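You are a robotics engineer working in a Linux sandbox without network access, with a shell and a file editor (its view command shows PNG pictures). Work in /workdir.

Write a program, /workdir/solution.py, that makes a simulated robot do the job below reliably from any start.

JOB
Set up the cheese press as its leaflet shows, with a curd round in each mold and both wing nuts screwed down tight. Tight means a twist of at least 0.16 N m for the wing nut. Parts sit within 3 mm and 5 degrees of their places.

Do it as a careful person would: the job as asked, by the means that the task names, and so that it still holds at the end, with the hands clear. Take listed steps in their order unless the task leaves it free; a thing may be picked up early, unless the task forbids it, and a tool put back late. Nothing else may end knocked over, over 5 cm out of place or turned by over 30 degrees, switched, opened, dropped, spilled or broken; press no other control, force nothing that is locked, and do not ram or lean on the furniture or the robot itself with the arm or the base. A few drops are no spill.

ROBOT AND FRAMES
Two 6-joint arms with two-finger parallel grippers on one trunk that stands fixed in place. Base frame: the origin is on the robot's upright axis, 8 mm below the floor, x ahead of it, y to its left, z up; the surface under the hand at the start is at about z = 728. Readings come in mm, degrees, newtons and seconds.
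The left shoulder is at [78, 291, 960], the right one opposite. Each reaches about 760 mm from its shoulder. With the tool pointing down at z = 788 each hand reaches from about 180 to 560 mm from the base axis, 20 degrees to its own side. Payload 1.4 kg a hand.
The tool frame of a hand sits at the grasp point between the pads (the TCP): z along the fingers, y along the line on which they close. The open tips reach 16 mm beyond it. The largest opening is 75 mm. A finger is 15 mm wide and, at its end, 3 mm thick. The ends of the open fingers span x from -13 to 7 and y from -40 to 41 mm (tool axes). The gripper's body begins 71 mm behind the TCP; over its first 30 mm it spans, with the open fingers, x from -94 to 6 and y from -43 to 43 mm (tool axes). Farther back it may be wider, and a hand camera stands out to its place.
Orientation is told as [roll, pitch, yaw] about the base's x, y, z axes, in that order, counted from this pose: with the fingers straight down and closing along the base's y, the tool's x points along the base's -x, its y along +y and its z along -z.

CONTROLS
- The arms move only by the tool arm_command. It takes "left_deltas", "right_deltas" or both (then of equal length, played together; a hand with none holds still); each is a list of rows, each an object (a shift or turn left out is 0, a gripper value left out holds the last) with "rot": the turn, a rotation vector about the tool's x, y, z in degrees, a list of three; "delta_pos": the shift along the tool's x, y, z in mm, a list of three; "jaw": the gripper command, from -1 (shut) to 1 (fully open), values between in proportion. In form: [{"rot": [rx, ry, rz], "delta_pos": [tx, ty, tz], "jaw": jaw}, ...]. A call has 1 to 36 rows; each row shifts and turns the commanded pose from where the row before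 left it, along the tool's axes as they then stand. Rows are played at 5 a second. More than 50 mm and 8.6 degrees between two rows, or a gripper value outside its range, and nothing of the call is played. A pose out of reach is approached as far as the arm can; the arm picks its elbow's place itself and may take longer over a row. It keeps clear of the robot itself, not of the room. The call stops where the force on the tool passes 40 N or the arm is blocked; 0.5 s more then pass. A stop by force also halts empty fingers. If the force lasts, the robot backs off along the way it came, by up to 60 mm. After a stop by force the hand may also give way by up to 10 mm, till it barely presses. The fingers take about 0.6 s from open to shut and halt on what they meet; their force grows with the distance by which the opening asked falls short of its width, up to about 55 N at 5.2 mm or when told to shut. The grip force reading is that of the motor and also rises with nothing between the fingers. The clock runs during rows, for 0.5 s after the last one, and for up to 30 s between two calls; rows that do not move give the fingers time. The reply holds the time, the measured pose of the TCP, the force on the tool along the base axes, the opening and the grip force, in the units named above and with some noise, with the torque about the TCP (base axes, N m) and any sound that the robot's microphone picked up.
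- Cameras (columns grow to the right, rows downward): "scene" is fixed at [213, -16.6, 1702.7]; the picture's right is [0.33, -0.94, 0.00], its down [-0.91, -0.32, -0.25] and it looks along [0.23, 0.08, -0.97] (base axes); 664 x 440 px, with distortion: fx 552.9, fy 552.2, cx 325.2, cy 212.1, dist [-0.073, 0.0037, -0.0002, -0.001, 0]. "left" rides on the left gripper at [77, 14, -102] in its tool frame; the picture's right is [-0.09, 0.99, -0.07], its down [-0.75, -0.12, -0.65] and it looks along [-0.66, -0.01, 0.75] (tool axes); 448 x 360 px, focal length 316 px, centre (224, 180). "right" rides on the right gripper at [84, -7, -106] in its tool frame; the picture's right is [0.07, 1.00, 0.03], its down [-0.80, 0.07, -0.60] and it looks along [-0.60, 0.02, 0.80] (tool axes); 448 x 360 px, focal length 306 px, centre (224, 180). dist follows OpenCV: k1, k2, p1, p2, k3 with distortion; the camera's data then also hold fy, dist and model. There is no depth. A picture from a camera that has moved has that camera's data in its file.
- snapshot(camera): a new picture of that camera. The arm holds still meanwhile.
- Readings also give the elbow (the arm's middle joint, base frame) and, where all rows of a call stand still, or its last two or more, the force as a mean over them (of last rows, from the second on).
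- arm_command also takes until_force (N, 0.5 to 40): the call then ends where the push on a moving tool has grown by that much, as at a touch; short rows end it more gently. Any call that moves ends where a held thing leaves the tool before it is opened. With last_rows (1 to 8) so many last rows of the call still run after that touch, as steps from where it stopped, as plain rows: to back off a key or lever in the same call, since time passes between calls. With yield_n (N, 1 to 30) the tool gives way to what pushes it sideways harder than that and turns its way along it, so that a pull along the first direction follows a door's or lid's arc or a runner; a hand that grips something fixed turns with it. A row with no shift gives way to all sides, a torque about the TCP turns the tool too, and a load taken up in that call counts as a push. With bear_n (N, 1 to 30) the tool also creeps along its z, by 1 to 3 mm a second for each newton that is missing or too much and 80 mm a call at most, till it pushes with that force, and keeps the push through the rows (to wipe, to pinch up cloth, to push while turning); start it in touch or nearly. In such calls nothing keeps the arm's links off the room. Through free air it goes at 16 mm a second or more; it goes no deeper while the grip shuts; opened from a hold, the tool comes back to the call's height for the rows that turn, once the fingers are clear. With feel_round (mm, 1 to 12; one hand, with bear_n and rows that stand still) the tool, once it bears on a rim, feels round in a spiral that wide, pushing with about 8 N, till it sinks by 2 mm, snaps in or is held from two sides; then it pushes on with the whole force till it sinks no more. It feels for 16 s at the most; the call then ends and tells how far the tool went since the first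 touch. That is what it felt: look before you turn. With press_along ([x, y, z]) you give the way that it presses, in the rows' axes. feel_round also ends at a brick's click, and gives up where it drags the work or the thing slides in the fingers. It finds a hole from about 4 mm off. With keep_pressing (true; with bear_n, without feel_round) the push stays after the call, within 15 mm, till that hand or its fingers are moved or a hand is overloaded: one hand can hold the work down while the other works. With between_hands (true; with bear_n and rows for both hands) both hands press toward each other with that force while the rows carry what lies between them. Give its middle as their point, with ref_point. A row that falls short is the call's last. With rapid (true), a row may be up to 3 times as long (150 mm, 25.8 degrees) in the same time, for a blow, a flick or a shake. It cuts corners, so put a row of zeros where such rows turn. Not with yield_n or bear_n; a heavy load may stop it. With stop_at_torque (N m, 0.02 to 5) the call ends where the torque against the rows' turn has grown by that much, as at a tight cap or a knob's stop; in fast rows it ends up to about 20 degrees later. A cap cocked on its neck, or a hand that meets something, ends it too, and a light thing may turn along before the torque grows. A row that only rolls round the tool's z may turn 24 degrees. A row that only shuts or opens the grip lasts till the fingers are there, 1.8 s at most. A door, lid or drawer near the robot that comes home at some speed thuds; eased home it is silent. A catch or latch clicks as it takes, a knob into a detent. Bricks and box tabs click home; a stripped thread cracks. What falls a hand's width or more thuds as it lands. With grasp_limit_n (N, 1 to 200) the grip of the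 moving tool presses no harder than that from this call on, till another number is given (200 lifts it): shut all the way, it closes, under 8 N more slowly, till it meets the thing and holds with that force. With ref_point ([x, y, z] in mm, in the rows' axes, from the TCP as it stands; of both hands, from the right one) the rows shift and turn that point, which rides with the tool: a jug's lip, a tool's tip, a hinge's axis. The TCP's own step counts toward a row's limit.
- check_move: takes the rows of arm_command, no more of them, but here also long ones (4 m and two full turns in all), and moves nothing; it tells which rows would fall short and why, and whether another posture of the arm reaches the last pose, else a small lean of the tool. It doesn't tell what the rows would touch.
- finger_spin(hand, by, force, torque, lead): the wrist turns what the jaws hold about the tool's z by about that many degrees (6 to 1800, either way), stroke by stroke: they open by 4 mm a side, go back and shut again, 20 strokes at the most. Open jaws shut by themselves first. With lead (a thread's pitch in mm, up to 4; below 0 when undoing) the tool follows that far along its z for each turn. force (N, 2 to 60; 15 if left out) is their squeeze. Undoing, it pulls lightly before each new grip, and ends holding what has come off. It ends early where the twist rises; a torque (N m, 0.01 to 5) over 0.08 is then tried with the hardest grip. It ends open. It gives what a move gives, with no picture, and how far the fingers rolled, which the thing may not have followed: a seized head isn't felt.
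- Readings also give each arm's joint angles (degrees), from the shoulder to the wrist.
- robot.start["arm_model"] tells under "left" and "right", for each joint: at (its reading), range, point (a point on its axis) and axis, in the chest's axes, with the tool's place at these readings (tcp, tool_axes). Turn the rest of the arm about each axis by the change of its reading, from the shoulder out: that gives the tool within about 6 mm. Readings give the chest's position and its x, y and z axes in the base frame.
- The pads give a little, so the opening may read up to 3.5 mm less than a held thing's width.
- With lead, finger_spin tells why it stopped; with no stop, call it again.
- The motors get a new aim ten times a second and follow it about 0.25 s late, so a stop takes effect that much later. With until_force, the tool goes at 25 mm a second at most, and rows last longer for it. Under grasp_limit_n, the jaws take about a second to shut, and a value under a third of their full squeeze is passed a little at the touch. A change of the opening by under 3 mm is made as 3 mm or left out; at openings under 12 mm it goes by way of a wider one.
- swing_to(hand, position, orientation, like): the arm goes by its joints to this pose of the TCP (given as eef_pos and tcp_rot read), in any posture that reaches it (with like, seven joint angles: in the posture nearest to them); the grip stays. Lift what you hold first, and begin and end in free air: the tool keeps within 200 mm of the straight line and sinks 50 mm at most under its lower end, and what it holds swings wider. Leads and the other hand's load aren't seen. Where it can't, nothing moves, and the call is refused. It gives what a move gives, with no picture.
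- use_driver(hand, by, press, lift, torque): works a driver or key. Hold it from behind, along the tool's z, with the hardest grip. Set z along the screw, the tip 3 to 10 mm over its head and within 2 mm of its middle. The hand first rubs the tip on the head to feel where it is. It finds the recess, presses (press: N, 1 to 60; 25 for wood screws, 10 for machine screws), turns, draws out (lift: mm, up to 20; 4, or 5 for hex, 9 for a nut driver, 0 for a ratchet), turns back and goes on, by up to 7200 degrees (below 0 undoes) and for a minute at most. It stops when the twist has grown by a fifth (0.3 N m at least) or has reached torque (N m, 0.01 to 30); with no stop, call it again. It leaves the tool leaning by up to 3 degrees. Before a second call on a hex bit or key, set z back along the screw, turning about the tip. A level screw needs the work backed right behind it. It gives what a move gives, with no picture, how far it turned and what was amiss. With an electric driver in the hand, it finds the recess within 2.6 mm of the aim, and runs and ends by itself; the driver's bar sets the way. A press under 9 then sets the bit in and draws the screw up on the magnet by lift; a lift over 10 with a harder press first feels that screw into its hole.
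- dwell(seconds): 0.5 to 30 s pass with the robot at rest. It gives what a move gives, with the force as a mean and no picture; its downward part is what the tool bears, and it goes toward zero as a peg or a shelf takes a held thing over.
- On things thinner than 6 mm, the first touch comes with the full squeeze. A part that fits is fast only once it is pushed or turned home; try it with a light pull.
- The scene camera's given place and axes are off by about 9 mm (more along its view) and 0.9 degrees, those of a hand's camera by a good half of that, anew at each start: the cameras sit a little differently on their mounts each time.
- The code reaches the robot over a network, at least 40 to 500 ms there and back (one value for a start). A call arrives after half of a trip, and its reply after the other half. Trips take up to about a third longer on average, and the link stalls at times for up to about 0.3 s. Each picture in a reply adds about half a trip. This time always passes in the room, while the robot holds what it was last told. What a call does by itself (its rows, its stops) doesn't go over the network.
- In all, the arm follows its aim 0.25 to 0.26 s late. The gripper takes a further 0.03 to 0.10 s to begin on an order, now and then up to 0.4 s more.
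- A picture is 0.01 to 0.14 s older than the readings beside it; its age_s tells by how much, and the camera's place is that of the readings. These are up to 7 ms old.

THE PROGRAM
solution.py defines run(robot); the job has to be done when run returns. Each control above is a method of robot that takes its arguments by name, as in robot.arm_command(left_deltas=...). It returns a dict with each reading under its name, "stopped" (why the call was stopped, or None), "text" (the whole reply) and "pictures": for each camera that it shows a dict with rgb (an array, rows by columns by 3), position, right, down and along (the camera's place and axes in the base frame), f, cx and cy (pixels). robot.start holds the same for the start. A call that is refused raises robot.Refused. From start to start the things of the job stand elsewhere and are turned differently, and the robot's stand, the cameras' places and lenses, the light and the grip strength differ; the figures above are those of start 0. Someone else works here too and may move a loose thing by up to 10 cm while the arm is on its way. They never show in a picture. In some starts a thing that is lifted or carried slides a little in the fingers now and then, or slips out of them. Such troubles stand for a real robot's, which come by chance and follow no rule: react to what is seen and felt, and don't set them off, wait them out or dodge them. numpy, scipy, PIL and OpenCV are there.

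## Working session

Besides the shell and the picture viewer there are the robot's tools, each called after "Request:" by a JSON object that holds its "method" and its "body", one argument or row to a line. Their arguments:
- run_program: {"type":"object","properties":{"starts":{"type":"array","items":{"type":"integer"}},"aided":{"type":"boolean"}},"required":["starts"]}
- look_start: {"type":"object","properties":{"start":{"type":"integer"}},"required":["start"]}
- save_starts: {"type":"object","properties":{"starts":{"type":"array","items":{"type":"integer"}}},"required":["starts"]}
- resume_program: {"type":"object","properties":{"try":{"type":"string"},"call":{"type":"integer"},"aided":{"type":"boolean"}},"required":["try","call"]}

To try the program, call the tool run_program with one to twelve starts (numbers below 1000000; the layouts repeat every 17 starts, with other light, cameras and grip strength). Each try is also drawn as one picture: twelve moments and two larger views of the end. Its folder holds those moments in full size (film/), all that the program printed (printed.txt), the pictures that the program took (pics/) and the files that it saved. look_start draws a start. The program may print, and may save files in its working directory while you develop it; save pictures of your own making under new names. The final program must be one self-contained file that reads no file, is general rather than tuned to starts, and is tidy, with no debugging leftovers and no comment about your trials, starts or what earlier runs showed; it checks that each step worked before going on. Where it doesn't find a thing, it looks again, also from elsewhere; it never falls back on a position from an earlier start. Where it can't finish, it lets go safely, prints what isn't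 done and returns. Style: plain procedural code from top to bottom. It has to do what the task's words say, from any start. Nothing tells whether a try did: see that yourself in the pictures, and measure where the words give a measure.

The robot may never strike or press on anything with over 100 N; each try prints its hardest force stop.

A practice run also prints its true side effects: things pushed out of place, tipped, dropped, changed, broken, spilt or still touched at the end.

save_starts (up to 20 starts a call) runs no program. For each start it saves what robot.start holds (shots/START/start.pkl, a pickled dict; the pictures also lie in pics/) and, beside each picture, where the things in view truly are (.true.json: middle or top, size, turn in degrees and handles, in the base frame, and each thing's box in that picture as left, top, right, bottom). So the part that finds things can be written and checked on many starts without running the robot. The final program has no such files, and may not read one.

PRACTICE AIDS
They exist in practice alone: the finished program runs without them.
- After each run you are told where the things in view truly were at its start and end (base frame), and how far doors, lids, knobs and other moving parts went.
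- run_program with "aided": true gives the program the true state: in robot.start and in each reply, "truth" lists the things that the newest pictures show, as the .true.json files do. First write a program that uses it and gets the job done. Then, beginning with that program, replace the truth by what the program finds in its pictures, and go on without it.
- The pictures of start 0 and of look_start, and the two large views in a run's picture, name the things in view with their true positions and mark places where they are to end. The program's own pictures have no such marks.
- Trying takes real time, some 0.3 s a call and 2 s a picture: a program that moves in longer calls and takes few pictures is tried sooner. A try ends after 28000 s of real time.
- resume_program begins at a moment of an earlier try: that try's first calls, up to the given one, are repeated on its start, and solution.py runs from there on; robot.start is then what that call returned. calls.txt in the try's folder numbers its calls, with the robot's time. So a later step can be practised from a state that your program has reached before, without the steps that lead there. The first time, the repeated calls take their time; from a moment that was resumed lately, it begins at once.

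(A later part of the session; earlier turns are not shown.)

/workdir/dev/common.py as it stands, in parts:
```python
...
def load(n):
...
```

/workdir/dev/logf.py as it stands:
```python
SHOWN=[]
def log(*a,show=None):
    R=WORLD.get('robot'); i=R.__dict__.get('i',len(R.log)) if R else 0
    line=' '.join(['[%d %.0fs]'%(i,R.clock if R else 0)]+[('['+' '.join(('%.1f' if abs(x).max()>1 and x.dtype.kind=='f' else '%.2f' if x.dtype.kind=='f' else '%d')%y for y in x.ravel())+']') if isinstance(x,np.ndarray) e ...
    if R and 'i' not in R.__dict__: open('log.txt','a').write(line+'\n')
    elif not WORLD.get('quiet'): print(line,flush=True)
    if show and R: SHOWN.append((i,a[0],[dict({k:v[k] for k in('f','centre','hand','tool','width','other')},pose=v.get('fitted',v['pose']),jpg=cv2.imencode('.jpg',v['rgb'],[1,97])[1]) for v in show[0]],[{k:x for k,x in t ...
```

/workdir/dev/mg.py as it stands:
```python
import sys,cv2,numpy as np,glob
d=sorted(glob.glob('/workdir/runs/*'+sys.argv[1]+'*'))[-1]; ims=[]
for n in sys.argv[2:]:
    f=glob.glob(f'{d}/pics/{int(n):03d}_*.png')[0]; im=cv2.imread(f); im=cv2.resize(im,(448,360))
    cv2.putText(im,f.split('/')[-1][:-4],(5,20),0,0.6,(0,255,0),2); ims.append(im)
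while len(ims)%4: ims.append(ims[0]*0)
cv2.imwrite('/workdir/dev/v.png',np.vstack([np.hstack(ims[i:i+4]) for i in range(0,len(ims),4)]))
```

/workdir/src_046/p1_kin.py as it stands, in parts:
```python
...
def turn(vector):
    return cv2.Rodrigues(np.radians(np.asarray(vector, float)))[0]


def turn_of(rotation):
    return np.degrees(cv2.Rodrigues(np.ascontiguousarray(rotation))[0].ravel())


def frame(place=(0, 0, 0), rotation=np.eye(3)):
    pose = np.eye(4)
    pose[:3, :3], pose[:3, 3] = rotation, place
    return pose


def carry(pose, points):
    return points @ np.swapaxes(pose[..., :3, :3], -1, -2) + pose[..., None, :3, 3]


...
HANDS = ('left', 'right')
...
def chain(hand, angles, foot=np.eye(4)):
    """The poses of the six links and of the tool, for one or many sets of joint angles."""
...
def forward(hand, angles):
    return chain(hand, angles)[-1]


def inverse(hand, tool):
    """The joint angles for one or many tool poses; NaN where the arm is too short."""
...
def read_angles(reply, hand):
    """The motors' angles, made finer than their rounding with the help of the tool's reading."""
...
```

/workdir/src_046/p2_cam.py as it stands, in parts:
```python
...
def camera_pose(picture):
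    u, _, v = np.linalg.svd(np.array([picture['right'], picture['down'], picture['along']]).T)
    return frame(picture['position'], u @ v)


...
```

```bash
cd /workdir/dev; cat lib.py; sed -n 1,171p ../src/p6*.py
```

```text
import glob,os,pickle,time,sys
os.environ.setdefault('OPENBLAS_NUM_THREADS','1')
for _f in sorted(glob.glob('/workdir/src/p*.py')): exec(compile(open(_f).read(),_f,'exec'))
np.set_printoptions(precision=2,suppress=True,linewidth=200)
WORLD['level']=np.eye(4)
def oldlog(run,n):
    L=[e for e in pickle.load(open(f'/workdir/runs/{run}_start{n}/log.pkl','rb')) if e['h']!='scene']
    s=pickle.load(open(f'/workdir/shots/{n}/start.pkl','rb'))
    for h in HANDS: ARMS[h]=dict(calibration=CALIBRATION.copy(),mount=inv(forward(h,read_angles(s,h)))@camera_pose(s['pictures'][h]))
    V=[]
    for e in L:
        q=read_angles(e['r'],e['h']); v=make_view(e['h'],e['pic'],q,np.tanh((e['q']-q)/.2),e['r'][e['h']+'_grip_width']); v['tag']=e.get('tag','cal'); v['e']=e; V.append(v)
    return V
def grid(ims,cols,name='/workdir/dev/v.png',gamma=.8):
    ims=list(ims)
    while len(ims)%cols: ims.append(ims[0]*0)
    im=np.vstack([np.hstack(ims[i:i+cols]) for i in range(0,len(ims),cols)])
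    cv2.imwrite(name,(255*(np.clip(im,0,255)/255.)**gamma).astype(np.uint8)[...,::-1])
NAMES={'press base':'base','drip pan':'pan','pressure bar':'bar','curd round':'curd','cheese mold':'mold','wooden follower':'follower','blue spring':'spring','thick washer':'washer','wing nut':'nut'}
def overlay(v,things,size=300,pad=1.15,others=(),c=None,r=None,dots=True):
    c=middle(things[0]) if c is None else c; px,d=project(v,c); r=(r or SHAPES[things[0]['kind']]['reach']*pad)*v['f']/d; k=size/2/r
    M=np.array([[k,0,size/2-k*px[0]],[0,k,size/2-k*px[1]]]); im=cv2.warpAffine(v['rgb'],M,(size,size),flags=cv2.INTER_CUBIC)
    for t in things if dots else []:
        n,l,w=visible_edges(t,[v],[*things,*others])
        for p in project(v,carry(sized(t),l))[0]*k+M[:,2]: cv2.circle(im,(int(p[0]*16),int(p[1]*16)),12,(255,0,0),-1,cv2.LINE_AA,4)
    return im
def seen(t,V,n):
    c=middle(t); sk=carry(sized(t),SHAPES[t['kind']]['skin'])
    return sorted(V,key=lambda v:-sample(v['free'],project(v,sk[None])[0]).mean()**3/norm(v['pose'][:3,3]-c))[:n]
class End(BaseException): pass
class Replay:
    class Refused(Exception): pass
    def __init__(s,d,stop=None):
        d=sorted(glob.glob(f'/workdir/runs/*{d}'))[-1]; s.dir=d
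        s.start,s.log=pickle.load(open(d+'/rec.pkl','rb')); s.i=0; s.stop=stop or len(s.log); s.clock=0; s.truth=s.start.get('truth')
        s.pics=[f for f in sorted(glob.glob(d+'/pics/*.png'),key=lambda f:int(os.path.basename(f).split('_')[0])) if not os.path.basename(f).startswith('000')]; s.k=0
    def __getattr__(s,name):
        def call(**k):
            if s.i>=s.stop: raise End()
            kindof=lambda n,a: 2 if n=='snapshot' else 1 if 'grasp_limit_n' in a else 0
            if s.__dict__.get('loose'):
                while kindof(*s.log[s.i][:2])<kindof(name,k): s.lastmove=s.log[s.i][2]; note(s.lastmove); s.i+=1
                if kindof(*s.log[s.i][:2])>kindof(name,k): return s.lastmove
            n,a,o=s.log[s.i]
            if n!='snapshot': s.lastmove=o
            if n!=name or a.get('camera')!=k.get('camera'): print('DIVERGED at',s.i,n,name); raise End()
            s.i+=1
            if isinstance(o,str): raise s.Refused(o)
            o=dict(o); o['pictures']={c:dict(p) for c,p in o['pictures'].items()}
            for c,p in o['pictures'].items(): p['rgb']=cv2.imread(s.pics[s.k])[...,::-1].copy(); s.k+=1
            s.clock=o.get('clock',s.clock); s.last=o; s.truth=o.get('truth') or s.truth
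            return o
        return call
def alltruth(R,upto=52):
    out=[]
    for n,a,o in R.log[:upto][::-1]:
        for t in (o.get('truth') or []) if n=='snapshot' else []:
            if 'centre' in t and not any(u['name']==t['name'] and norm(np.subtract(u['centre'],t['centre']))<20 for u in out): out.append(t)
    return out
def save_state(name,V):
    pickle.dump(([{k:x for k,x in v.items() if k not in('looks','colour','edges','bins')} for v in V],ARMS,{k:x for k,x in WORLD.items() if k!='robot'}),open(f'/workdir/dev/cache/{name}.pkl','wb'))
def load_state(name):
    ARMS.clear()
    V,A,W=pickle.load(open(f'/workdir/dev/cache/{name}.pkl','rb')); ARMS.update(A); WORLD.update(W)
    for a in ARMS.values(): a.setdefault('ahead',[]); a.setdefault('load',0)
    for v in V: v.setdefault('other',(frame([0,0,3000]),75)); prepare_view(v)
    return V
exec(open('/workdir/dev/logf.py').read())
exec(open('/workdir/dev/ck.py').read())
def ck(run,name): restore(None,sorted(glob.glob(f'/workdir/runs/*{run}'))[-1]+f'/ck{name}.pkl'); return WORLD['things']
def shown(run):
    S=pickle.load(open(sorted(glob.glob(f'/workdir/runs/*{run}'))[-1]+'/shown.pkl','rb')); return S
def revive(v):
    v['rgb']=cv2.imdecode(v['jpg'],1); v['free']=gripper_free(v); v['edges']=edge_field(v['rgb'],v['free']); v['colour']=np.log(cv2.GaussianBlur(v['rgb'].astype(np.float32),(0,0),1.0)+10); return v
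def topview(title='',k=.45):
    im=np.zeros(PLAN.shape[:2]+(3,),np.uint8)+90; im[off_board(PLAN)<0]=(60,110,130); im[WORLD['clutter']>0]=(60,40,40); im[PLAN[...,0]<170]//=2
    im=cv2.resize(im[::-1,::-1],None,fx=CELL*k,fy=CELL*k,interpolation=cv2.INTER_NEAREST); H,W=im.shape[:2]
    C=dict(base=(170,110,50),pan=(240,240,240),bar=(220,150,120),curd=(240,220,60),mold=(200,200,200),follower=(130,70,20),spring=(30,30,255),washer=(0,0,0),nut=(255,0,255))
    for t in WORLD['things']:
        p=(carry(sized(t),SHAPES[t['kind']]['skin'])[:,:2]-PLAN[0,0])*k
        cv2.fillConvexPoly(im,cv2.convexHull(np.c_[W-p[:,1],H-p[:,0]].astype(np.int32)),C[t['kind']])
    cv2.putText(im,str(title),(4,16),0,.5,(255,255,0),1); return im
def replay(run,step,stop=None):
    ck(run,step); R=Replay(run,stop); R.i=WORLD['calls']; R.loose=True; R.k=sum(len(o['pictures']) for n,a,o in R.log[:R.i] if not isinstance(o,str)); WORLD['robot']=R; return R
def view_at(run,i,R=None):
    """view of call number i (1-based), with the state of a restored checkpoint"""
    R=R or Replay(run); k=sum(len(o['pictures']) for n,a,o in R.log[:i-1] if not isinstance(o,str))
    (h,p),=R.log[i-1][2]['pictures'].items(); p=dict(p,rgb=cv2.imread(R.pics[k])[...,::-1].copy())
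    rs=[o for n,a,o in R.log[:i] if not isinstance(o,str) and 'left_eef_pos' in o]
    q=read_angles(rs[-1],h); way=np.zeros(6)
    for o in rs[::-1]:
        d=q-read_angles(o,h); way=np.where((way==0)&(abs(d)>.2),np.sign(d),way)
        if way.all(): break
    held={g:ARMS[g]['held'] for g in HANDS}
    for g in HANDS: ARMS[g]['held']=None
    ARMS[h]['way']=way; note(rs[-1])
    for g in HANDS: ARMS[g]['held']=held[g]
    return make_view(h,p,q,way,ARMS[h]['width'])
def scatter(X,ylim,title='',W=420,H=300):
    im=np.full((H,W,3),255,np.uint8); lo,hi=X[:,0].min(),X[:,0].max()
    for y in np.arange(-int(ylim),ylim,.5): cv2.line(im,(0,int(H/2-y/ylim*H/2)),(W,int(H/2-y/ylim*H/2)),(200,200,200) if y else (0,0,0))
    for x,y,c in X: cv2.circle(im,(int((x-lo)/(hi-lo+1e-9)*(W-10)+5),int(H/2-y/ylim*H/2)),1,(220,0,0) if c>0 else (0,0,220),-1)
    cv2.putText(im,f'{title} x {lo:.1f}..{hi:.1f}',(4,14),0,.5,(0,0,0),1); return im

def wrap(angle, period=360):
    return (angle + period / 2) % period - period / 2


def read_pose(reply, hand):
    roll, pitch, yaw = reply[hand + '_tcp_rot']
    return frame(reply[hand + '_eef_pos'], turn(Z * yaw) @ turn(Y * pitch) @ turn(X * roll) @ DOWN)


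# ---------------------------------------------------------------- planning ways and grips

# Balls that cover an arm with some room to spare: link, place on it, radius.
ARM_BALLS = [*[(1, (0, 0, z), 55) for z in (190, 264)], *[(2, (x, 0, 55), 48) for x in (40, 95, 150, 200, 245)],
             *[(3, (x, 0, -74), 42) for x in (0, 35, 65)], (3, (30, 0, -35), 42),
             *[(6, (-44, 0, z), 37) for z in (-100, -125, -150)],
             *[(6, (x, y, -74), 17) for x in np.linspace(-83, -9, 5) for y in np.linspace(-38, 38, 5)],
             *[(6, (x, 0, -125), 16) for x in (0, 20, 40, 60)]]
CAMERA_RADIUS = 20
WIDEST = 475


def finger_balls(opening):
    balls = []
    for z in (14.7, 11, 6, 0, -8, -18, -30, -43, -54):
        least, most, _, back = (np.interp(-z, -FINGER[:, 0], column) for column in FINGER.T[1:])
        count = 2 + int((most - least - back) / max(0.7 * back, 5))
        balls += [(x, side * (opening + back) / 2, z, back / 2) for side in (1, -1)
                  for x in np.linspace(least + back / 2, most - back / 2, count)]
    return np.array(balls)


def arm_balls(hand, postures, opening, loaded=True):
    """The places (posture, ball, xyz) and radii of balls that cover an arm and what it holds."""
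    arm, links = ARMS[hand], chain(hand, postures, foot_error(hand))
    on_tool = [finger_balls(opening), [[*point(mount(hand), -13 * Z), CAMERA_RADIUS]]]
    if loaded and arm['held']:
        skin = carry(arm['hold'], SHAPES[arm['held']['kind']]['skin'] * arm['held']['size'])
        on_tool.append(np.c_[skin, np.zeros(len(skin))])
    on_tool = np.vstack(on_tool)
    places = [carry(links[link], np.array([place], float)) for link, place, _ in ARM_BALLS]
    return (np.concatenate([carry(links[6], on_tool[:, :3]), *places], -2),
            np.r_[on_tool[:, 3], [radius for _, _, radius in ARM_BALLS]])


def map_clutter(bare):
    """A cautious guess at the height of whatever stands beside and behind the board."""
    board, points = WORLD['board'], at_height(PLAN, ground(PLAN) + 10)
    ahead = board['pose'][:2, 1] * np.sign(board['pose'][0, 1])
    behind = (PLAN - board['pose'][:2, 3]) @ ahead > -169 * board['size'][1]
    clutter = ndimage.binary_opening((bare < 0.15) & (off_board(PLAN) > 5) & behind, iterations=2)
    for thing in WORLD['things']:
        clutter &= distance(thing, points) > 25
    breadth = ndimage.maximum_filter(ndimage.distance_transform_edt(clutter), 25) * CELL
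    WORLD['clutter'] = np.maximum(clutter * np.minimum(1.5 * breadth, 60), behind * (off_board(PLAN) - 130))
    WORLD['to_clutter'] = ndimage.distance_transform_edt(WORLD['clutter'] < 25) * CELL


def on_map(name, points):
    cells = np.clip(((points[..., :2] - PLAN[0, 0]) / CELL).astype(int), 0, np.array(PLAN.shape[:2]) - 1)
    return WORLD[name][cells[..., 0], cells[..., 1]]


def clearance(hand, postures, opening, things, loaded=True):
    """The least gap between the arm and its surroundings in each posture.

    Not loaded, it rates grips: the fingers may then graze the ground, and an idle other arm counts as parked.
    """
    arm, other = ARMS[hand], ARMS[OTHER[hand]]
    points, radii = arm_balls(hand, postures, opening, loaded)
    above = points[..., 2] - WORLD['board']['pose'][2, 3]
    clutter = on_map('clutter', points)
    as_read = forward(hand, postures + arm['angles'] - arm['posture']) @ inv(tool_at(hand, postures))
    x, y, z = np.moveaxis(carry(as_read, points), -1, 0)
    gaps = np.min([np.where(clutter > 0, above + BOARD_THICKNESS - clutter, 99), WIDEST - abs(y),
                   np.hypot(np.maximum(x - PLATE_FRONT, 0), z - np.clip(z, PLATE_LOW, PLATE_HIGH))
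                   + 8 * (radii == CAMERA_RADIUS),
                   np.maximum(np.hypot(x - 60, abs(y) - 300) - 60, abs(z - 920) - 70),
                   np.hypot(x + 40, np.maximum(abs(y) - 40, 0)) - 85], 0)
    for thing in things:
        near = norm(points - middle(thing), axis=-1) < SHAPES[thing['kind']]['reach'] + radii + 30
        gaps[near] = np.minimum(gaps[near], distance(thing, points[near]))
    for posture in (other['posture'], *other['ahead']) if loaded or other['held'] else [PARKED[OTHER[hand]]]:
        places, sizes = arm_balls(OTHER[hand], posture, other['width'])
        near = ((points > places.min(0) - 110) & (points < places.max(0) + 110)).all(-1)
        gaps[near] = np.minimum(gaps[near], (cdist(points[near], places) - sizes).min(1))
    heights, beside = np.array([above, above + BOARD_THICKNESS]) - radii, off_board(points) - radii - 1
    over_board, over_table = heights if loaded else 2.5 * heights + 3.5
    return np.min([gaps - radii, np.max([over_board, beside, 0.4 * beside], 0), over_table], (0, 2))


def joint_room(postures):
    """How many degrees the joint nearest to its limit has left; below zero if out of reach."""
    room = np.minimum(postures - LOWEST, HIGHEST - postures).min(-1)
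    return np.nan_to_num(np.minimum(room, (postures[..., 2] + 66) / 2), nan=-99)


def room(hand, postures):
    return joint_room(postures - ARMS[hand]['calibration'][:6])


def lying_about(but=None):
    return [thing for thing in WORLD['things']
            if thing is not but and all(thing is not arm['held'] for arm in ARMS.values())]


def straight(hand, start, goal, step):
    """The postures that take the tool from one pose to another along a straight line."""
    shift, rotation = goal[:3, 3] - start[:3, 3], turn_of(goal[:3, :3] @ start[:3, :3].T)
    count = 1 + int(max(norm(shift), 3 * norm(rotation)) / step)
    return posture_for(hand, np.array([frame(start[:3, 3] + shift * part, turn(rotation * part) @ start[:3, :3])
                                       for part in np.linspace(0, 1, count + 1)[1:]]))


def ways_to(hand, goal):
    """Lists of postures that lead to a goal: level ones for a loaded hand, then many by length."""
    arm, chance = ARMS[hand], np.random.default_rng(0)
    start, ways = arm['posture'], [[]]
    for _ in range(400):
        marks = np.sort(chance.choice([0, 0, 0.2, 0.5, 0.8, 1, 1], chance.integers(1, 4)))
        stops = start + np.outer(marks, goal - start)
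        inward, upward, aside = chance.random((3, len(stops), 1)) ** 1.5
        stops += (HOME - stops) * ([0, 1, 1, 1, 0.5, 0] * inward + [0.6, 0, 0, 0, 0, 0] * aside ** 3)
        stops -= upward * [0, 40, 0, 0, 0, 0]
        if room(hand, stops).min() > 0 and stops[:, 1].min() > -35:
            ways.append(list(np.repeat(stops, 2, 0)))
    ways.sort(key=lambda way: sum(norm(step * [1, 1, 1, 0.7, 0.5, 0.3]) + 3
                                  for step in np.diff([start, *way, goal], axis=0)))
    ends = arm['tool'], tool_at(hand, goal)
    for rise in (140, 100, 70, 45, 20, 0) if arm['held'] else ():
        up, over = (shifted(end, Z * (max(ends[0][2, 3], ends[1][2, 3]) + rise - end[2, 3])) for end in ends)
        way = np.vstack([straight(hand, a, b, 30) for a, b in ((ends[0], up), (up, over), (over, ends[1]))])
        if room(hand, way).min() > 0 and abs(np.diff(way, axis=0)).max() < 30:
            ways.insert(0, list(way))
    return ways


def free_way(hand, goal):
    """The first way to a posture that keeps well clear of everything, or else the clearest; None if all are blocked."""
    arm, best, best_gap = ARMS[hand], None, -np.inf
    for way in ways_to(hand, goal):
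        postures = np.vstack([arm['posture'], subdivide(hand, [arm['posture'], *way, goal], 20)])
        gaps = clearance(hand, postures, max(arm['width'], arm['opening']), lying_about())
        gone = 0.3 * np.r_[0, norm(np.diff(tool_at(hand, postures)[:, :3, 3], axis=0), axis=1).cumsum()]
        wanted = np.minimum(np.minimum(gaps[0] + gone, gaps[-1] + gone[-1] - gone) - 5, 22)
        if (gaps - wanted).min() > best_gap and (gaps > np.minimum(wanted, 3)).all():
            best, best_gap = [*way, goal], (gaps - wanted).min()
        if best_gap >= 0:
            break
    return best


def travel(hand, *goals, rest=2):
    """Goes to the first of the postures to which there is a free way."""
    ways = (free_way(hand, goal) for goal in goals if np.isfinite(goal).all())
    arm, way = ARMS[hand], next(filter(None, ways), None)
    if not way:
        raise RuntimeError(f'no free way for the {hand} arm')
    step = 44 if not arm['held'] else 14 if arm['held']['kind'] == 'base' else 32
    stopped = follow(hand, way, step, rest)
    if stopped and (stopped != 'out of reach' or abs(arm['posture'] - way[-1]).max() > 8):
        raise RuntimeError(f'the {hand} arm was stopped: {stopped}')


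def within_reach(hand, tool):
    """A pose of the tool, turned by a few degrees if the arm does not reach it otherwise."""
    leans = sorted(itertools.product(range(-9, 10, 3), repeat=3), key=norm)
    tools = tool @ [frame(rotation=turn(lean)) for lean in leans]
    reached = room(hand, posture_for(hand, tools)) > -2
    if not reached.any():
        raise RuntimeError(f'the {hand} arm does not reach')
    return tools[reached.argmax()]


def slide(hand, tool, step=12, **options):
    postures = straight(hand, ARMS[hand]['tool'], within_reach(hand, tool), 0.9 * step)
    return follow(hand, postures[np.isfinite(postures).all(1)], step * 2, **options)


def grip_on(place, depth, rotation):
    """A tool pose in a thing's frame that has a place between the fingers, depth mm past the TCP."""
```

```bash
cd /workdir/dev; cat > t80.py <<'E'
from lib import *
import json
s=pickle.load(open('/workdir/shots/220/start.pkl','rb'))
M={h:inv(forward(h,read_angles(s,h)))@camera_pose(s['pictures'][h]) for h in HANDS}
print(M['left'])
for n in sys.argv[1:]:
    f=glob.glob(f'/workdir/runs/046_start220/pics/{int(n):03d}_*.json')[0]; h=f.split('_')[-1][:-5]
    T=camera_pose(json.load(open(f)))@inv(M[h]); q=inverse(h,T)
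    L=chain(h,q)
    print(n,h,T[:3,3],'z',T[:3,2],'q',q,'wrist',L[4][:3,3], 'rodtops in tool',carry(inv(T),np.array([[331,85,909],[331,-83,909.]])).round().tolist())
E
python t80.py 362 364 371 375 379 383 388 392 394 479 481 483 486 488
```

```text
[[  -0.06   -0.82   -0.58   77.58]
 [   1.     -0.02   -0.07    3.62]
 [   0.04   -0.58    0.82 -101.13]
 [   0.      0.      0.      1.  ]]
362 left [350.4  301.88 820.64] z [ 0.02  0.07 -1.  ] q [ -1.32  22.69  25.39 -49.04   3.99   3.91] wrist [391.3  292.36 987.46] rodtops in tool [[27.0, -209.0, -103.0], [35.0, -377.0, -115.0]]
364 left [344.74 289.96 782.82] z [-0.01  0.02 -1.  ] q [ -1.86  28.3   27.81 -55.45   0.85   4.25] wrist [390.54 289.27 948.63] rodtops in tool [[24.0, -202.0, -129.0], [31.0, -370.0, -132.0]]
371 left [345.98 287.26 812.07] z [-0.01  0.01 -1.  ] q [ -2.25  24.24  25.67 -49.45   0.54   4.01] wrist [391.23 286.99 978.03] rodtops in tool [[22.0, -201.0, -99.0], [27.0, -369.0, -100.0]]
375 left [319.61  33.75 826.1 ] z [-0.04  0.01 -1.  ] q [-44.91  40.67  -4.55 -33.84  -1.27   2.03] wrist [359.12   1.78 990.44] rodtops in tool [[30.0, 44.0, -83.0], [-84.0, -80.0, -85.0]]
379 left [332.24  36.4  804.11] z [ 0.   -0.01 -1.  ] q [-43.88  41.82  -1.63 -40.43  -0.22   0.81] wrist [364.32   7.31 970.59] rodtops in tool [[34.0, 34.0, -105.0], [-81.0, -88.0, -104.0]]
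383 left [328.43  33.3  803.46] z [-0.01 -0.01 -1.  ] q [-44.38  42.22  -2.09 -39.89  -0.65   1.25] wrist [362.36   4.06 969.55] rodtops in tool [[34.0, 38.0, -106.0], [-81.0, -84.0, -105.0]]
388 left [334.82  53.13 823.07] z [-0.02  0.07 -1.  ] q [-42.74  41.86  -5.52 -32.57   2.1    1.14] wrist [371.55  12.1  986.04] rodtops in tool [[30.0, 24.0, -83.0], [-82.0, -101.0, -95.0]]
392 left [342.78  54.02 847.43] z [ 0.06  0.05 -1.  ] q [-44.39  36.58  -3.08 -34.08   4.48 -11.89] wrist [ 356.94    9.36 1012.95] rodtops in tool [[33.0, 12.0, -61.0], [-107.0, -81.0, -69.0]]
394 left [336.08  49.25 823.43] z [ 0.    0.03 -1.  ] q [-44.3   39.75  -2.52 -36.12   1.17 -13.1 ] wrist [359.71   7.53 988.64] rodtops in tool [[35.0, 16.0, -85.0], [-107.0, -74.0, -89.0]]
479 left [188.17 411.63 806.95] z [-0.47  0.45 -0.76] q [ 12.48  26.96  42.51 -44.19  32.55  12.72] wrist [304.27 354.04 920.07] rodtops in tool [[32.0, -228.0, -291.0], [97.0, -364.0, -366.0]]
481 left [257.27 320.48 905.75] z [-0.41  0.13 -0.9 ] q [  8.78   5.12  28.58 -10.74  10.76 108.79] wrist [ 308.85  338.44 1068.87] rodtops in tool [[234.0, 45.0, -63.0], [383.0, 121.0, -84.0]]
483 left [215.14 300.45 903.41] z [-0.34  0.27 -0.9 ] q [ -0.79  -3.9   38.22 -13.13  15.54  98.09] wrist [ 271.44  297.09 1065.93] rodtops in tool [[207.0, -81.0, -104.0], [367.0, -60.0, -149.0]]
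486 left [235.81 313.09 905.46] z [-0.38  0.19 -0.9 ] q [  5.58   0.47  33.48 -12.12  13.14 102.29] wrist [ 290.31  322.49 1068.35] rodtops in tool [[232.0, -17.0, -83.0], [389.0, 33.0, -115.0]]
488 left [254.67 327.55 905.4 ] z [-0.41  0.12 -0.91] q [ 10.55   4.72  29.05 -11.19  11.33 107.05] wrist [ 306.08  345.85 1068.54] rodtops in tool [[242.0, 46.0, -64.0], [390.0, 121.0, -85.0]]
```

```bash
cd /workdir/dev; cat > t81.py <<'E'
from lib import *
from multiprocessing import Pool
def one(d):
    start,L=pickle.load(open(d+'/rec.pkl','rb')); out=[d.split('/')[-1]]
    C={h:forward(h,read_angles(start,h)) for h in HANDS}; seg={h:[] for h in HANDS}; tag={h:'start' for h in HANDS}
    def flush(h,new):
        if len(seg[h])>3:
            S=np.array(seg[h]); m=np.nanmedian(S,0)
            out.append('   %s n=%d rot %s shift %s  after: %s'%(h,len(S),m[:3],m[3:].round(1),tag[h]))
            tag[h]=new
        else: tag[h]+=' + '+new[:50]
        seg[h]=[]
    for i,(n,a,o) in enumerate(L):
        if n=='snapshot': continue
        h=a.get('hand') or ('left' if 'left_deltas' in a else 'right')
        if isinstance(o,str): flush(h,f'{i} REFUSED {n} {o[:80]}'); continue
        M=forward(h,read_angles(o,h))
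        if n=='swing_to': flush(h,f'{i} swing'); continue
        for r in a[h+'_deltas']: C[h]=C[h]@frame(r['delta_pos'],turn(r['rot']))
        extra=' | '.join(l for l in o['text'].split('\n') if not l.startswith(('left_','right_','chest','clock','truth')))
        if o['stopped'] or 'out of reach' in o['text']:
            C[h]=M; flush(h,f'{i} '+extra[:110])
        else: seg[h].append(np.r_[turn_of(M[:3,:3]@C[h][:3,:3].T),(M-C[h])[:3,3]])
    for h in HANDS: flush(h,'')
    return '\n'.join(out)
for r in Pool(6).map(one,sorted(sum([glob.glob('/workdir/runs/'+g) for g in sys.argv[1:]],[]))): print(r)
E
python t81.py '045*' '044*' '043*' | cut -c1-230; python t80.py 5 7 10 12 15 17 72 74 82 85 95 99 101 109 111 120 123 126 133 136 145 170 185 187 206 208 254 256 263 265 276 290 293 295 302 306 314 319 321 326 333| cut -c1-125
```

```text
043_start184
   left n=395 rot [ 0.06  0.15 -0.  ] shift [-1.1 -1.1 -0.3]  after: start
   right n=405 rot [-0.28  0.16  0.1 ] shift [ 0.6 -0.2 -1.7]  after: start
043_start185
   right n=20 rot [ 0.05  0.19 -0.03] shift [-0.3  0.6 -0.7]  after: start
   right n=129 rot [-0.31 -0.08  0.06] shift [-0.6 -0.8  1.9]  after: 62 right joints allow a turn about the tool's z of: [140.0, -90.0] | stopped in row 1 (right hand): the held thin
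   left n=396 rot [-0.23  0.03 -1.06] shift [ 0.1 -3.7  1.2]  after: start
   right n=310 rot [-0.06 -0.05  0.15] shift [-0.5  0.1 -0. ]  after: 427 right joints allow a turn about the tool's z of: [120.0, -110.0] | stopped in row 5 (right hand): the held thi
043_start187
   left n=438 rot [ 0.04  0.14 -0.03] shift [-0.8  0.1  0.4]  after: start
   right n=420 rot [-0.03  0.07  0.13] shift [-1.  -0.3  0.9]  after: start
043_start191
   left n=462 rot [ 0.35  0.02 -0.05] shift [-0.3  0.1 -0.6]  after: start
   right n=350 rot [-0.22  0.15  0.12] shift [-0.5 -2.5 -0.1]  after: start
043_start194
   left n=605 rot [0.01 0.15 0.28] shift [ 0.8  2.1 -0.8]  after: start
   right n=409 rot [-0.01  0.02  0.03] shift [-0.5 -0.2 -0.1]  after: start
043_start196
   right n=457 rot [-0.21 -0.08 -0.11] shift [-0.2 -0.6  1.1]  after: start
   left n=497 rot [ 0.08  0.26 -0.26] shift [-1.  -1.  -0.2]  after: start
   right n=193 rot [-0.44  0.19 -0.1 ] shift [-0.4 -0.8  0.1]  after: 1194 right joints allow a turn about the tool's z of: [120.0, -120.0] | stops so far: 1, the hardest at 49 N | stop
044_start197
   left n=394 rot [0.22 0.18 0.09] shift [ 0.2  1.  -0.4]  after: start
   right n=677 rot [-0.16  0.02 -0.03] shift [0.5 0.6 0.2]  after: start
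044_start200
   left n=383 rot [0.09 0.18 0.12] shift [-0.2 -0.8 -0.3]  after: start
   right n=405 rot [-0.18  0.03  0.16] shift [ 0.3  0.3 -0. ]  after: start
044_start203
   left n=578 rot [0.06 0.11 0.1 ] shift [ 0.4 -0.1 -0.2]  after: start
   right n=404 rot [-0.04  0.    0.08] shift [ 0.1 -0.1  0.5]  after: start
044_start204
   left n=338 rot [0.06 0.31 0.12] shift [-0.  -1.  -0.5]  after: start
   right n=331 rot [0.01 0.25 0.09] shift [-1.4 -0.9 -0.2]  after: start
044_start211
   left n=426 rot [0.11 0.11 0.03] shift [-0.   1.3 -0.4]  after: start
   right n=254 rot [-0.19  0.45 -0.03] shift [-0.2  0.2  0.5]  after: start
   left n=37 rot [0.   0.01 0.09] shift [ 0.3 -0.3 -0.4]  after: 1001 left joints allow a turn about the tool's z of: [70.0, -170.0] | stopped in row 4 (left hand): the held thing 
   right n=217 rot [0.01 0.42 0.19] shift [-0.2  0.5 -1.8]  after: 1049 right hand out of reach, approached as far as the arm can: row 12 (row 12: joint 4 at its end (1 is at the sho + 1050 swing
044_start213
   left n=317 rot [0.13 0.06 0.21] shift [ 0.1  0.2 -0.3]  after: start
   right n=467 rot [-0.07 -0.02  0.1 ] shift [-0.4  0.4  0.4]  after: start
045_start205
   left n=475 rot [ 0.07 -0.    0.12] shift [-2.1  0.7  0.5]  after: start
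   right n=310 rot [-0.15  0.01  0.07] shift [ 0.4 -0.2 -0.5]  after: start
045_start206
   left n=472 rot [0.12 0.19 0.17] shift [-2.1 -0.3 -0.2]  after: start
   right n=321 rot [0.03 0.19 0.11] shift [-0.4  0.1 -0.3]  after: start
045_start207
   right n=46 rot [-0.31 -0.19 -0.05] shift [ 0.2 -0.6  0.2]  after: start
   left n=216 rot [ 0.28 -0.13  0.16] shift [2.6 2.2 0.6]  after: start
   left n=39 rot [0.02 0.24 0.02] shift [-0.6  0.3  0.1]  after: 579 left hand out of reach, approached as far as the arm can: row 15 (row 15: the arm would meet the robot's body; + 580 REFUSED swing_to it found no way there; noth
   left n=254 rot [-0.41 -0.23  0.97] shift [ 2.4  0.8 -2.9]  after: 692 left hand out of reach, approached as far as the arm can: row 9 (row 9: the arm would meet the robot's body; s + 693 REFUSED swing_to it found no way there; 
   right n=276 rot [-0.2   0.03  0.02] shift [-0.2 -0.8 -0.4]  after: 271 right joints allow a turn about the tool's z of: [60.0, -180.0] | stopped in row 5 (right hand): the held thin
045_start209
   left n=312 rot [ 0.21  0.42 -0.06] shift [-0.4 -0.5 -0.3]  after: start
   right n=356 rot [-0.12  0.06 -0.05] shift [-0.6 -1.1 -0. ]  after: start
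045_start210
   left n=426 rot [ 0.01  0.02 -0.02] shift [0.7 1.8 1.1]  after: start
   right n=369 rot [-0.15  0.04  0.03] shift [ 0.1 -0.6 -0.1]  after: start
045_start212
   left n=441 rot [0.16 0.09 0.12] shift [0.1 1.5 0.1]  after: start
   right n=392 rot [-0.31  0.14  0.17] shift [ 0.9  0.7 -0.3]  after: start
[[  -0.06   -0.82   -0.58   77.58]
 [   1.     -0.02   -0.07    3.62]
 [   0.04   -0.58    0.82 -101.13]
 [   0.      0.      0.      1.  ]]
5 left [292.21 281.63 983.  ] z [-0.01 -0.   -1.  ] q [ -3.77   1.38  12.62 -13.58  -0.09   3.6 ] wrist [ 337.45  281.69 1148
7 left [402.1  302.95 978.2 ] z [ 0.01 -0.   -1.  ] q [ -5.5   20.36  -9.12 -11.61  -0.13 -55.09] wrist [ 422.64  265.11 1144
10 left [427.76 297.88 984.02] z [ 0.45 -0.08 -0.89] q [ -6.26  -3.67  23.15 -46.49  -2.04 -92.84] wrist [ 345.96  268.63 113
12 left [431.75 181.34 976.64] z [ 0.14 -0.4  -0.91] q [-15.35  12.11   2.64 -29.7  -20.16 -88.74] wrist [ 394.3   208.24 114
15 left [481.59  33.37 985.36] z [ 0.37 -0.32 -0.87] q [ -36.45   21.46   -4.11  -46.35   -1.98 -108.23] wrist [ 385.12   59.
17 left [395.77  25.03 977.52] z [-0.09 -0.37 -0.92] q [-33.86  40.69 -39.93  -8.8  -21.04 -26.64] wrist [ 432.25   50.27 114
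72 left [435.23 114.73 802.84] z [ 0.01  0.   -1.  ] q [-31.73  44.81  -6.6  -38.8    0.5  -60.64] wrist [431.19  70.45 969.0
74 left [434.82 120.03 776.64] z [ 0.01  0.01 -1.  ] q [-31.15  47.34  -4.55 -42.93   0.51 -60.81] wrist [432.17  75.01 942.6
82 left [437.18 116.34 805.82] z [ 0.  0. -1.] q [-31.29  45.15  -7.97 -37.34   0.21 -60.59] wrist [435.02  72.1  972.04] rod
85 left [345.97 400.62 797.66] z [-0.01  0.03 -1.  ] q [ 16.33  28.6   22.91 -51.4    1.77 -14.49] wrist [391.72 397.22 963.4
95 left [347.43 399.34 801.41] z [-0.01  0.03 -1.  ] q [ 16.07  28.12  22.57 -50.74   1.59 -14.86] wrist [392.58 395.81 967.3
99 left [321.75 102.55 798.88] z [ 0.01 -0.01 -1.  ] q [-43.    29.38  21.08 -50.95  -0.02 -50.95] wrist [317.71  59.65 965.4
101 left [324.5  103.87 771.83] z [ 0.03  0.   -1.  ] q [-43.01  33.12  22.81 -56.91   1.09 -50.24] wrist [317.76  59.58 937.
109 left [329.3   99.79 803.17] z [ 0.03 -0.02 -1.  ] q [-42.7   29.07  20.3  -51.3    0.47 -50.82] wrist [321.53  58.68 970.
111 left [340.89 216.94 789.82] z [ 0.  0. -1.] q [-19.91  27.4   27.03 -54.43   0.07 -23.22] wrist [372.92 186.66 956.1 ] ro
120 left [341.66 215.87 793.09] z [ 0.01 -0.   -1.  ] q [-20.11  26.85  26.9  -54.04   0.06 -23.64] wrist [372.59 185.57 959.
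123 left [340.28 -22.1  807.95] z [ 0.01 -0.02 -1.  ] q [-48.27  50.98 -19.41 -32.89  -0.57   4.68] wrist [370.84 -48.47 975.
126 left [348.01 -16.22 778.86] z [ 0.01 -0.02 -1.  ] q [-47.11  54.05 -18.11 -36.97  -0.39   4.02] wrist [378.95 -43.31 945.
133 left [347.42 -19.05 809.71] z [ 0.02 -0.02 -1.  ] q [-47.55  51.19 -20.27 -32.48   0.06   4.48] wrist [376.38 -45.86 977.
136 left [380.74 245.82 790.62] z [-0.04  0.04 -1.  ] q [ -9.08  35.56  13.55 -46.49   2.19  12.1 ] wrist [431.16 240.67 955.
145 left [389.68 240.33 796.78] z [-0.08 -0.   -1.  ] q [ -8.52  38.07   8.01 -41.81  -0.74  10.51] wrist [446.12 242.17 959.
170 left [ 202.03  361.83 1015.28] z [ 0.13  0.07 -0.99] q [ 23.28 -22.92  23.81  -9.34   0.83   2.3 ] wrist [ 219.79  368.76
185 left [302.97  25.71 993.47] z [-0.4  -0.57 -0.72] q [-25.04  22.45   2.37 -15.35 -43.19  83.45] wrist [ 382.73  149.26 10
187 left [297.72  18.59 967.75] z [-0.38 -0.6  -0.7 ] q [-26.    20.86  11.24 -26.19 -45.    90.18] wrist [ 370.8   148.38 10
206 left [ 334.33  296.24 1025.53] z [ 0.25  0.13 -0.96] q [ -3.9   -2.2    5.73 -17.45   8.15  11.46] wrist [ 335.25  281.22
208 left [375.85 336.21 976.  ] z [-0.13  0.14 -0.98] q [ -3.97  21.57  -7.55  -5.77   7.24 -57.97] wrist [ 417.81  275.18 11
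254 left [350.61  33.95 796.1 ] z [-0.22 -0.33 -0.92] q [-32.89  46.41  -4.41 -41.77 -23.49  -0.99] wrist [423.69  64.78 948.
256 left [343.13  19.01 778.32] z [-0.17 -0.27 -0.95] q [-36.77  47.95  -3.97 -45.2  -18.58   3.56] wrist [408.89  39.24 935.
263 left [347.73  26.67 804.99] z [-0.19 -0.33 -0.92] q [-34.09  44.44  -3.44 -42.6  -22.69   1.35] wrist [417.09  58.34 959.
265 left [274.64   2.9  874.57] z [ 0.15 -0.55 -0.82] q [-56.2    1.34  46.78 -81.16 -10.43 -86.97] wrist [ 212.82   71.69 10
276 left [266.81  26.83 912.21] z [ 0.15 -0.55 -0.82] q [-54.58  -9.1   46.82 -70.87 -11.42 -89.03] wrist [ 204.43   96.93 10
290 left [ 204.59  358.19 1023.38] z [ 0.18  0.12 -0.98] q [ 20.52 -25.91  23.58 -10.06   2.79   5.61] wrist [ 212.54  357.1 
293 left [517.06 179.69 938.27] z [ 0.37  0.07 -0.93] q [-16.05  36.03 -23.34 -32.82   9.73  23.57] wrist [ 495.28  174.77 11
295 left [525.34 187.75 906.91] z [ 0.35  0.05 -0.94] q [-14.25  38.91 -21.13 -37.02   7.87  23.05] wrist [ 507.61  186.36 10
302 left [516.5  182.   926.05] z [ 0.33  0.05 -0.94] q [-15.18  38.12 -24.36 -31.82   7.86  23.09] wrist [ 502.16  180.04 10
306 left [327.98  80.57 912.98] z [ 0.33 -0.01 -0.94] q [-40.29  11.11  17.17 -43.46  11.76  40.49] wrist [ 315.1    83.71 10
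314 left [336.8   96.92 907.04] z [ 0.34  0.08 -0.94] q [-39.47  12.94  16.29 -42.    16.19  40.02] wrist [ 321.37   84.76 10
319 left [315.22 410.89 817.53] z [ 0.16  0.11 -0.98] q [ 19.06  12.31  40.08 -63.34   3.04 -16.71] wrist [331.63 393.85 987.
321 left [325.82 400.76 779.34] z [ 0.17  0.04 -0.98] q [ 18.6   20.28  40.42 -70.68  -0.85 -17.44] wrist [341.07 394.57 950.
326 left [319.51 396.9  805.07] z [ 0.16  0.07 -0.98] q [ 17.36  14.61  40.52 -65.26   0.85 -16.63] wrist [335.75 386.18 975.
333 left [359.94   9.62 935.84] z [-0.04 -0.17 -0.98] q [-44.71  35.96 -23.77 -17.46  -8.65 -43.  ] wrist [ 368.41   -5.32 11
```

```bash
cd /workdir/dev; python mg.py 046_start220 183 185 187 194 479 558 560 565 568 572 576 582 587 595 598 670
```

```text
(no output)
```

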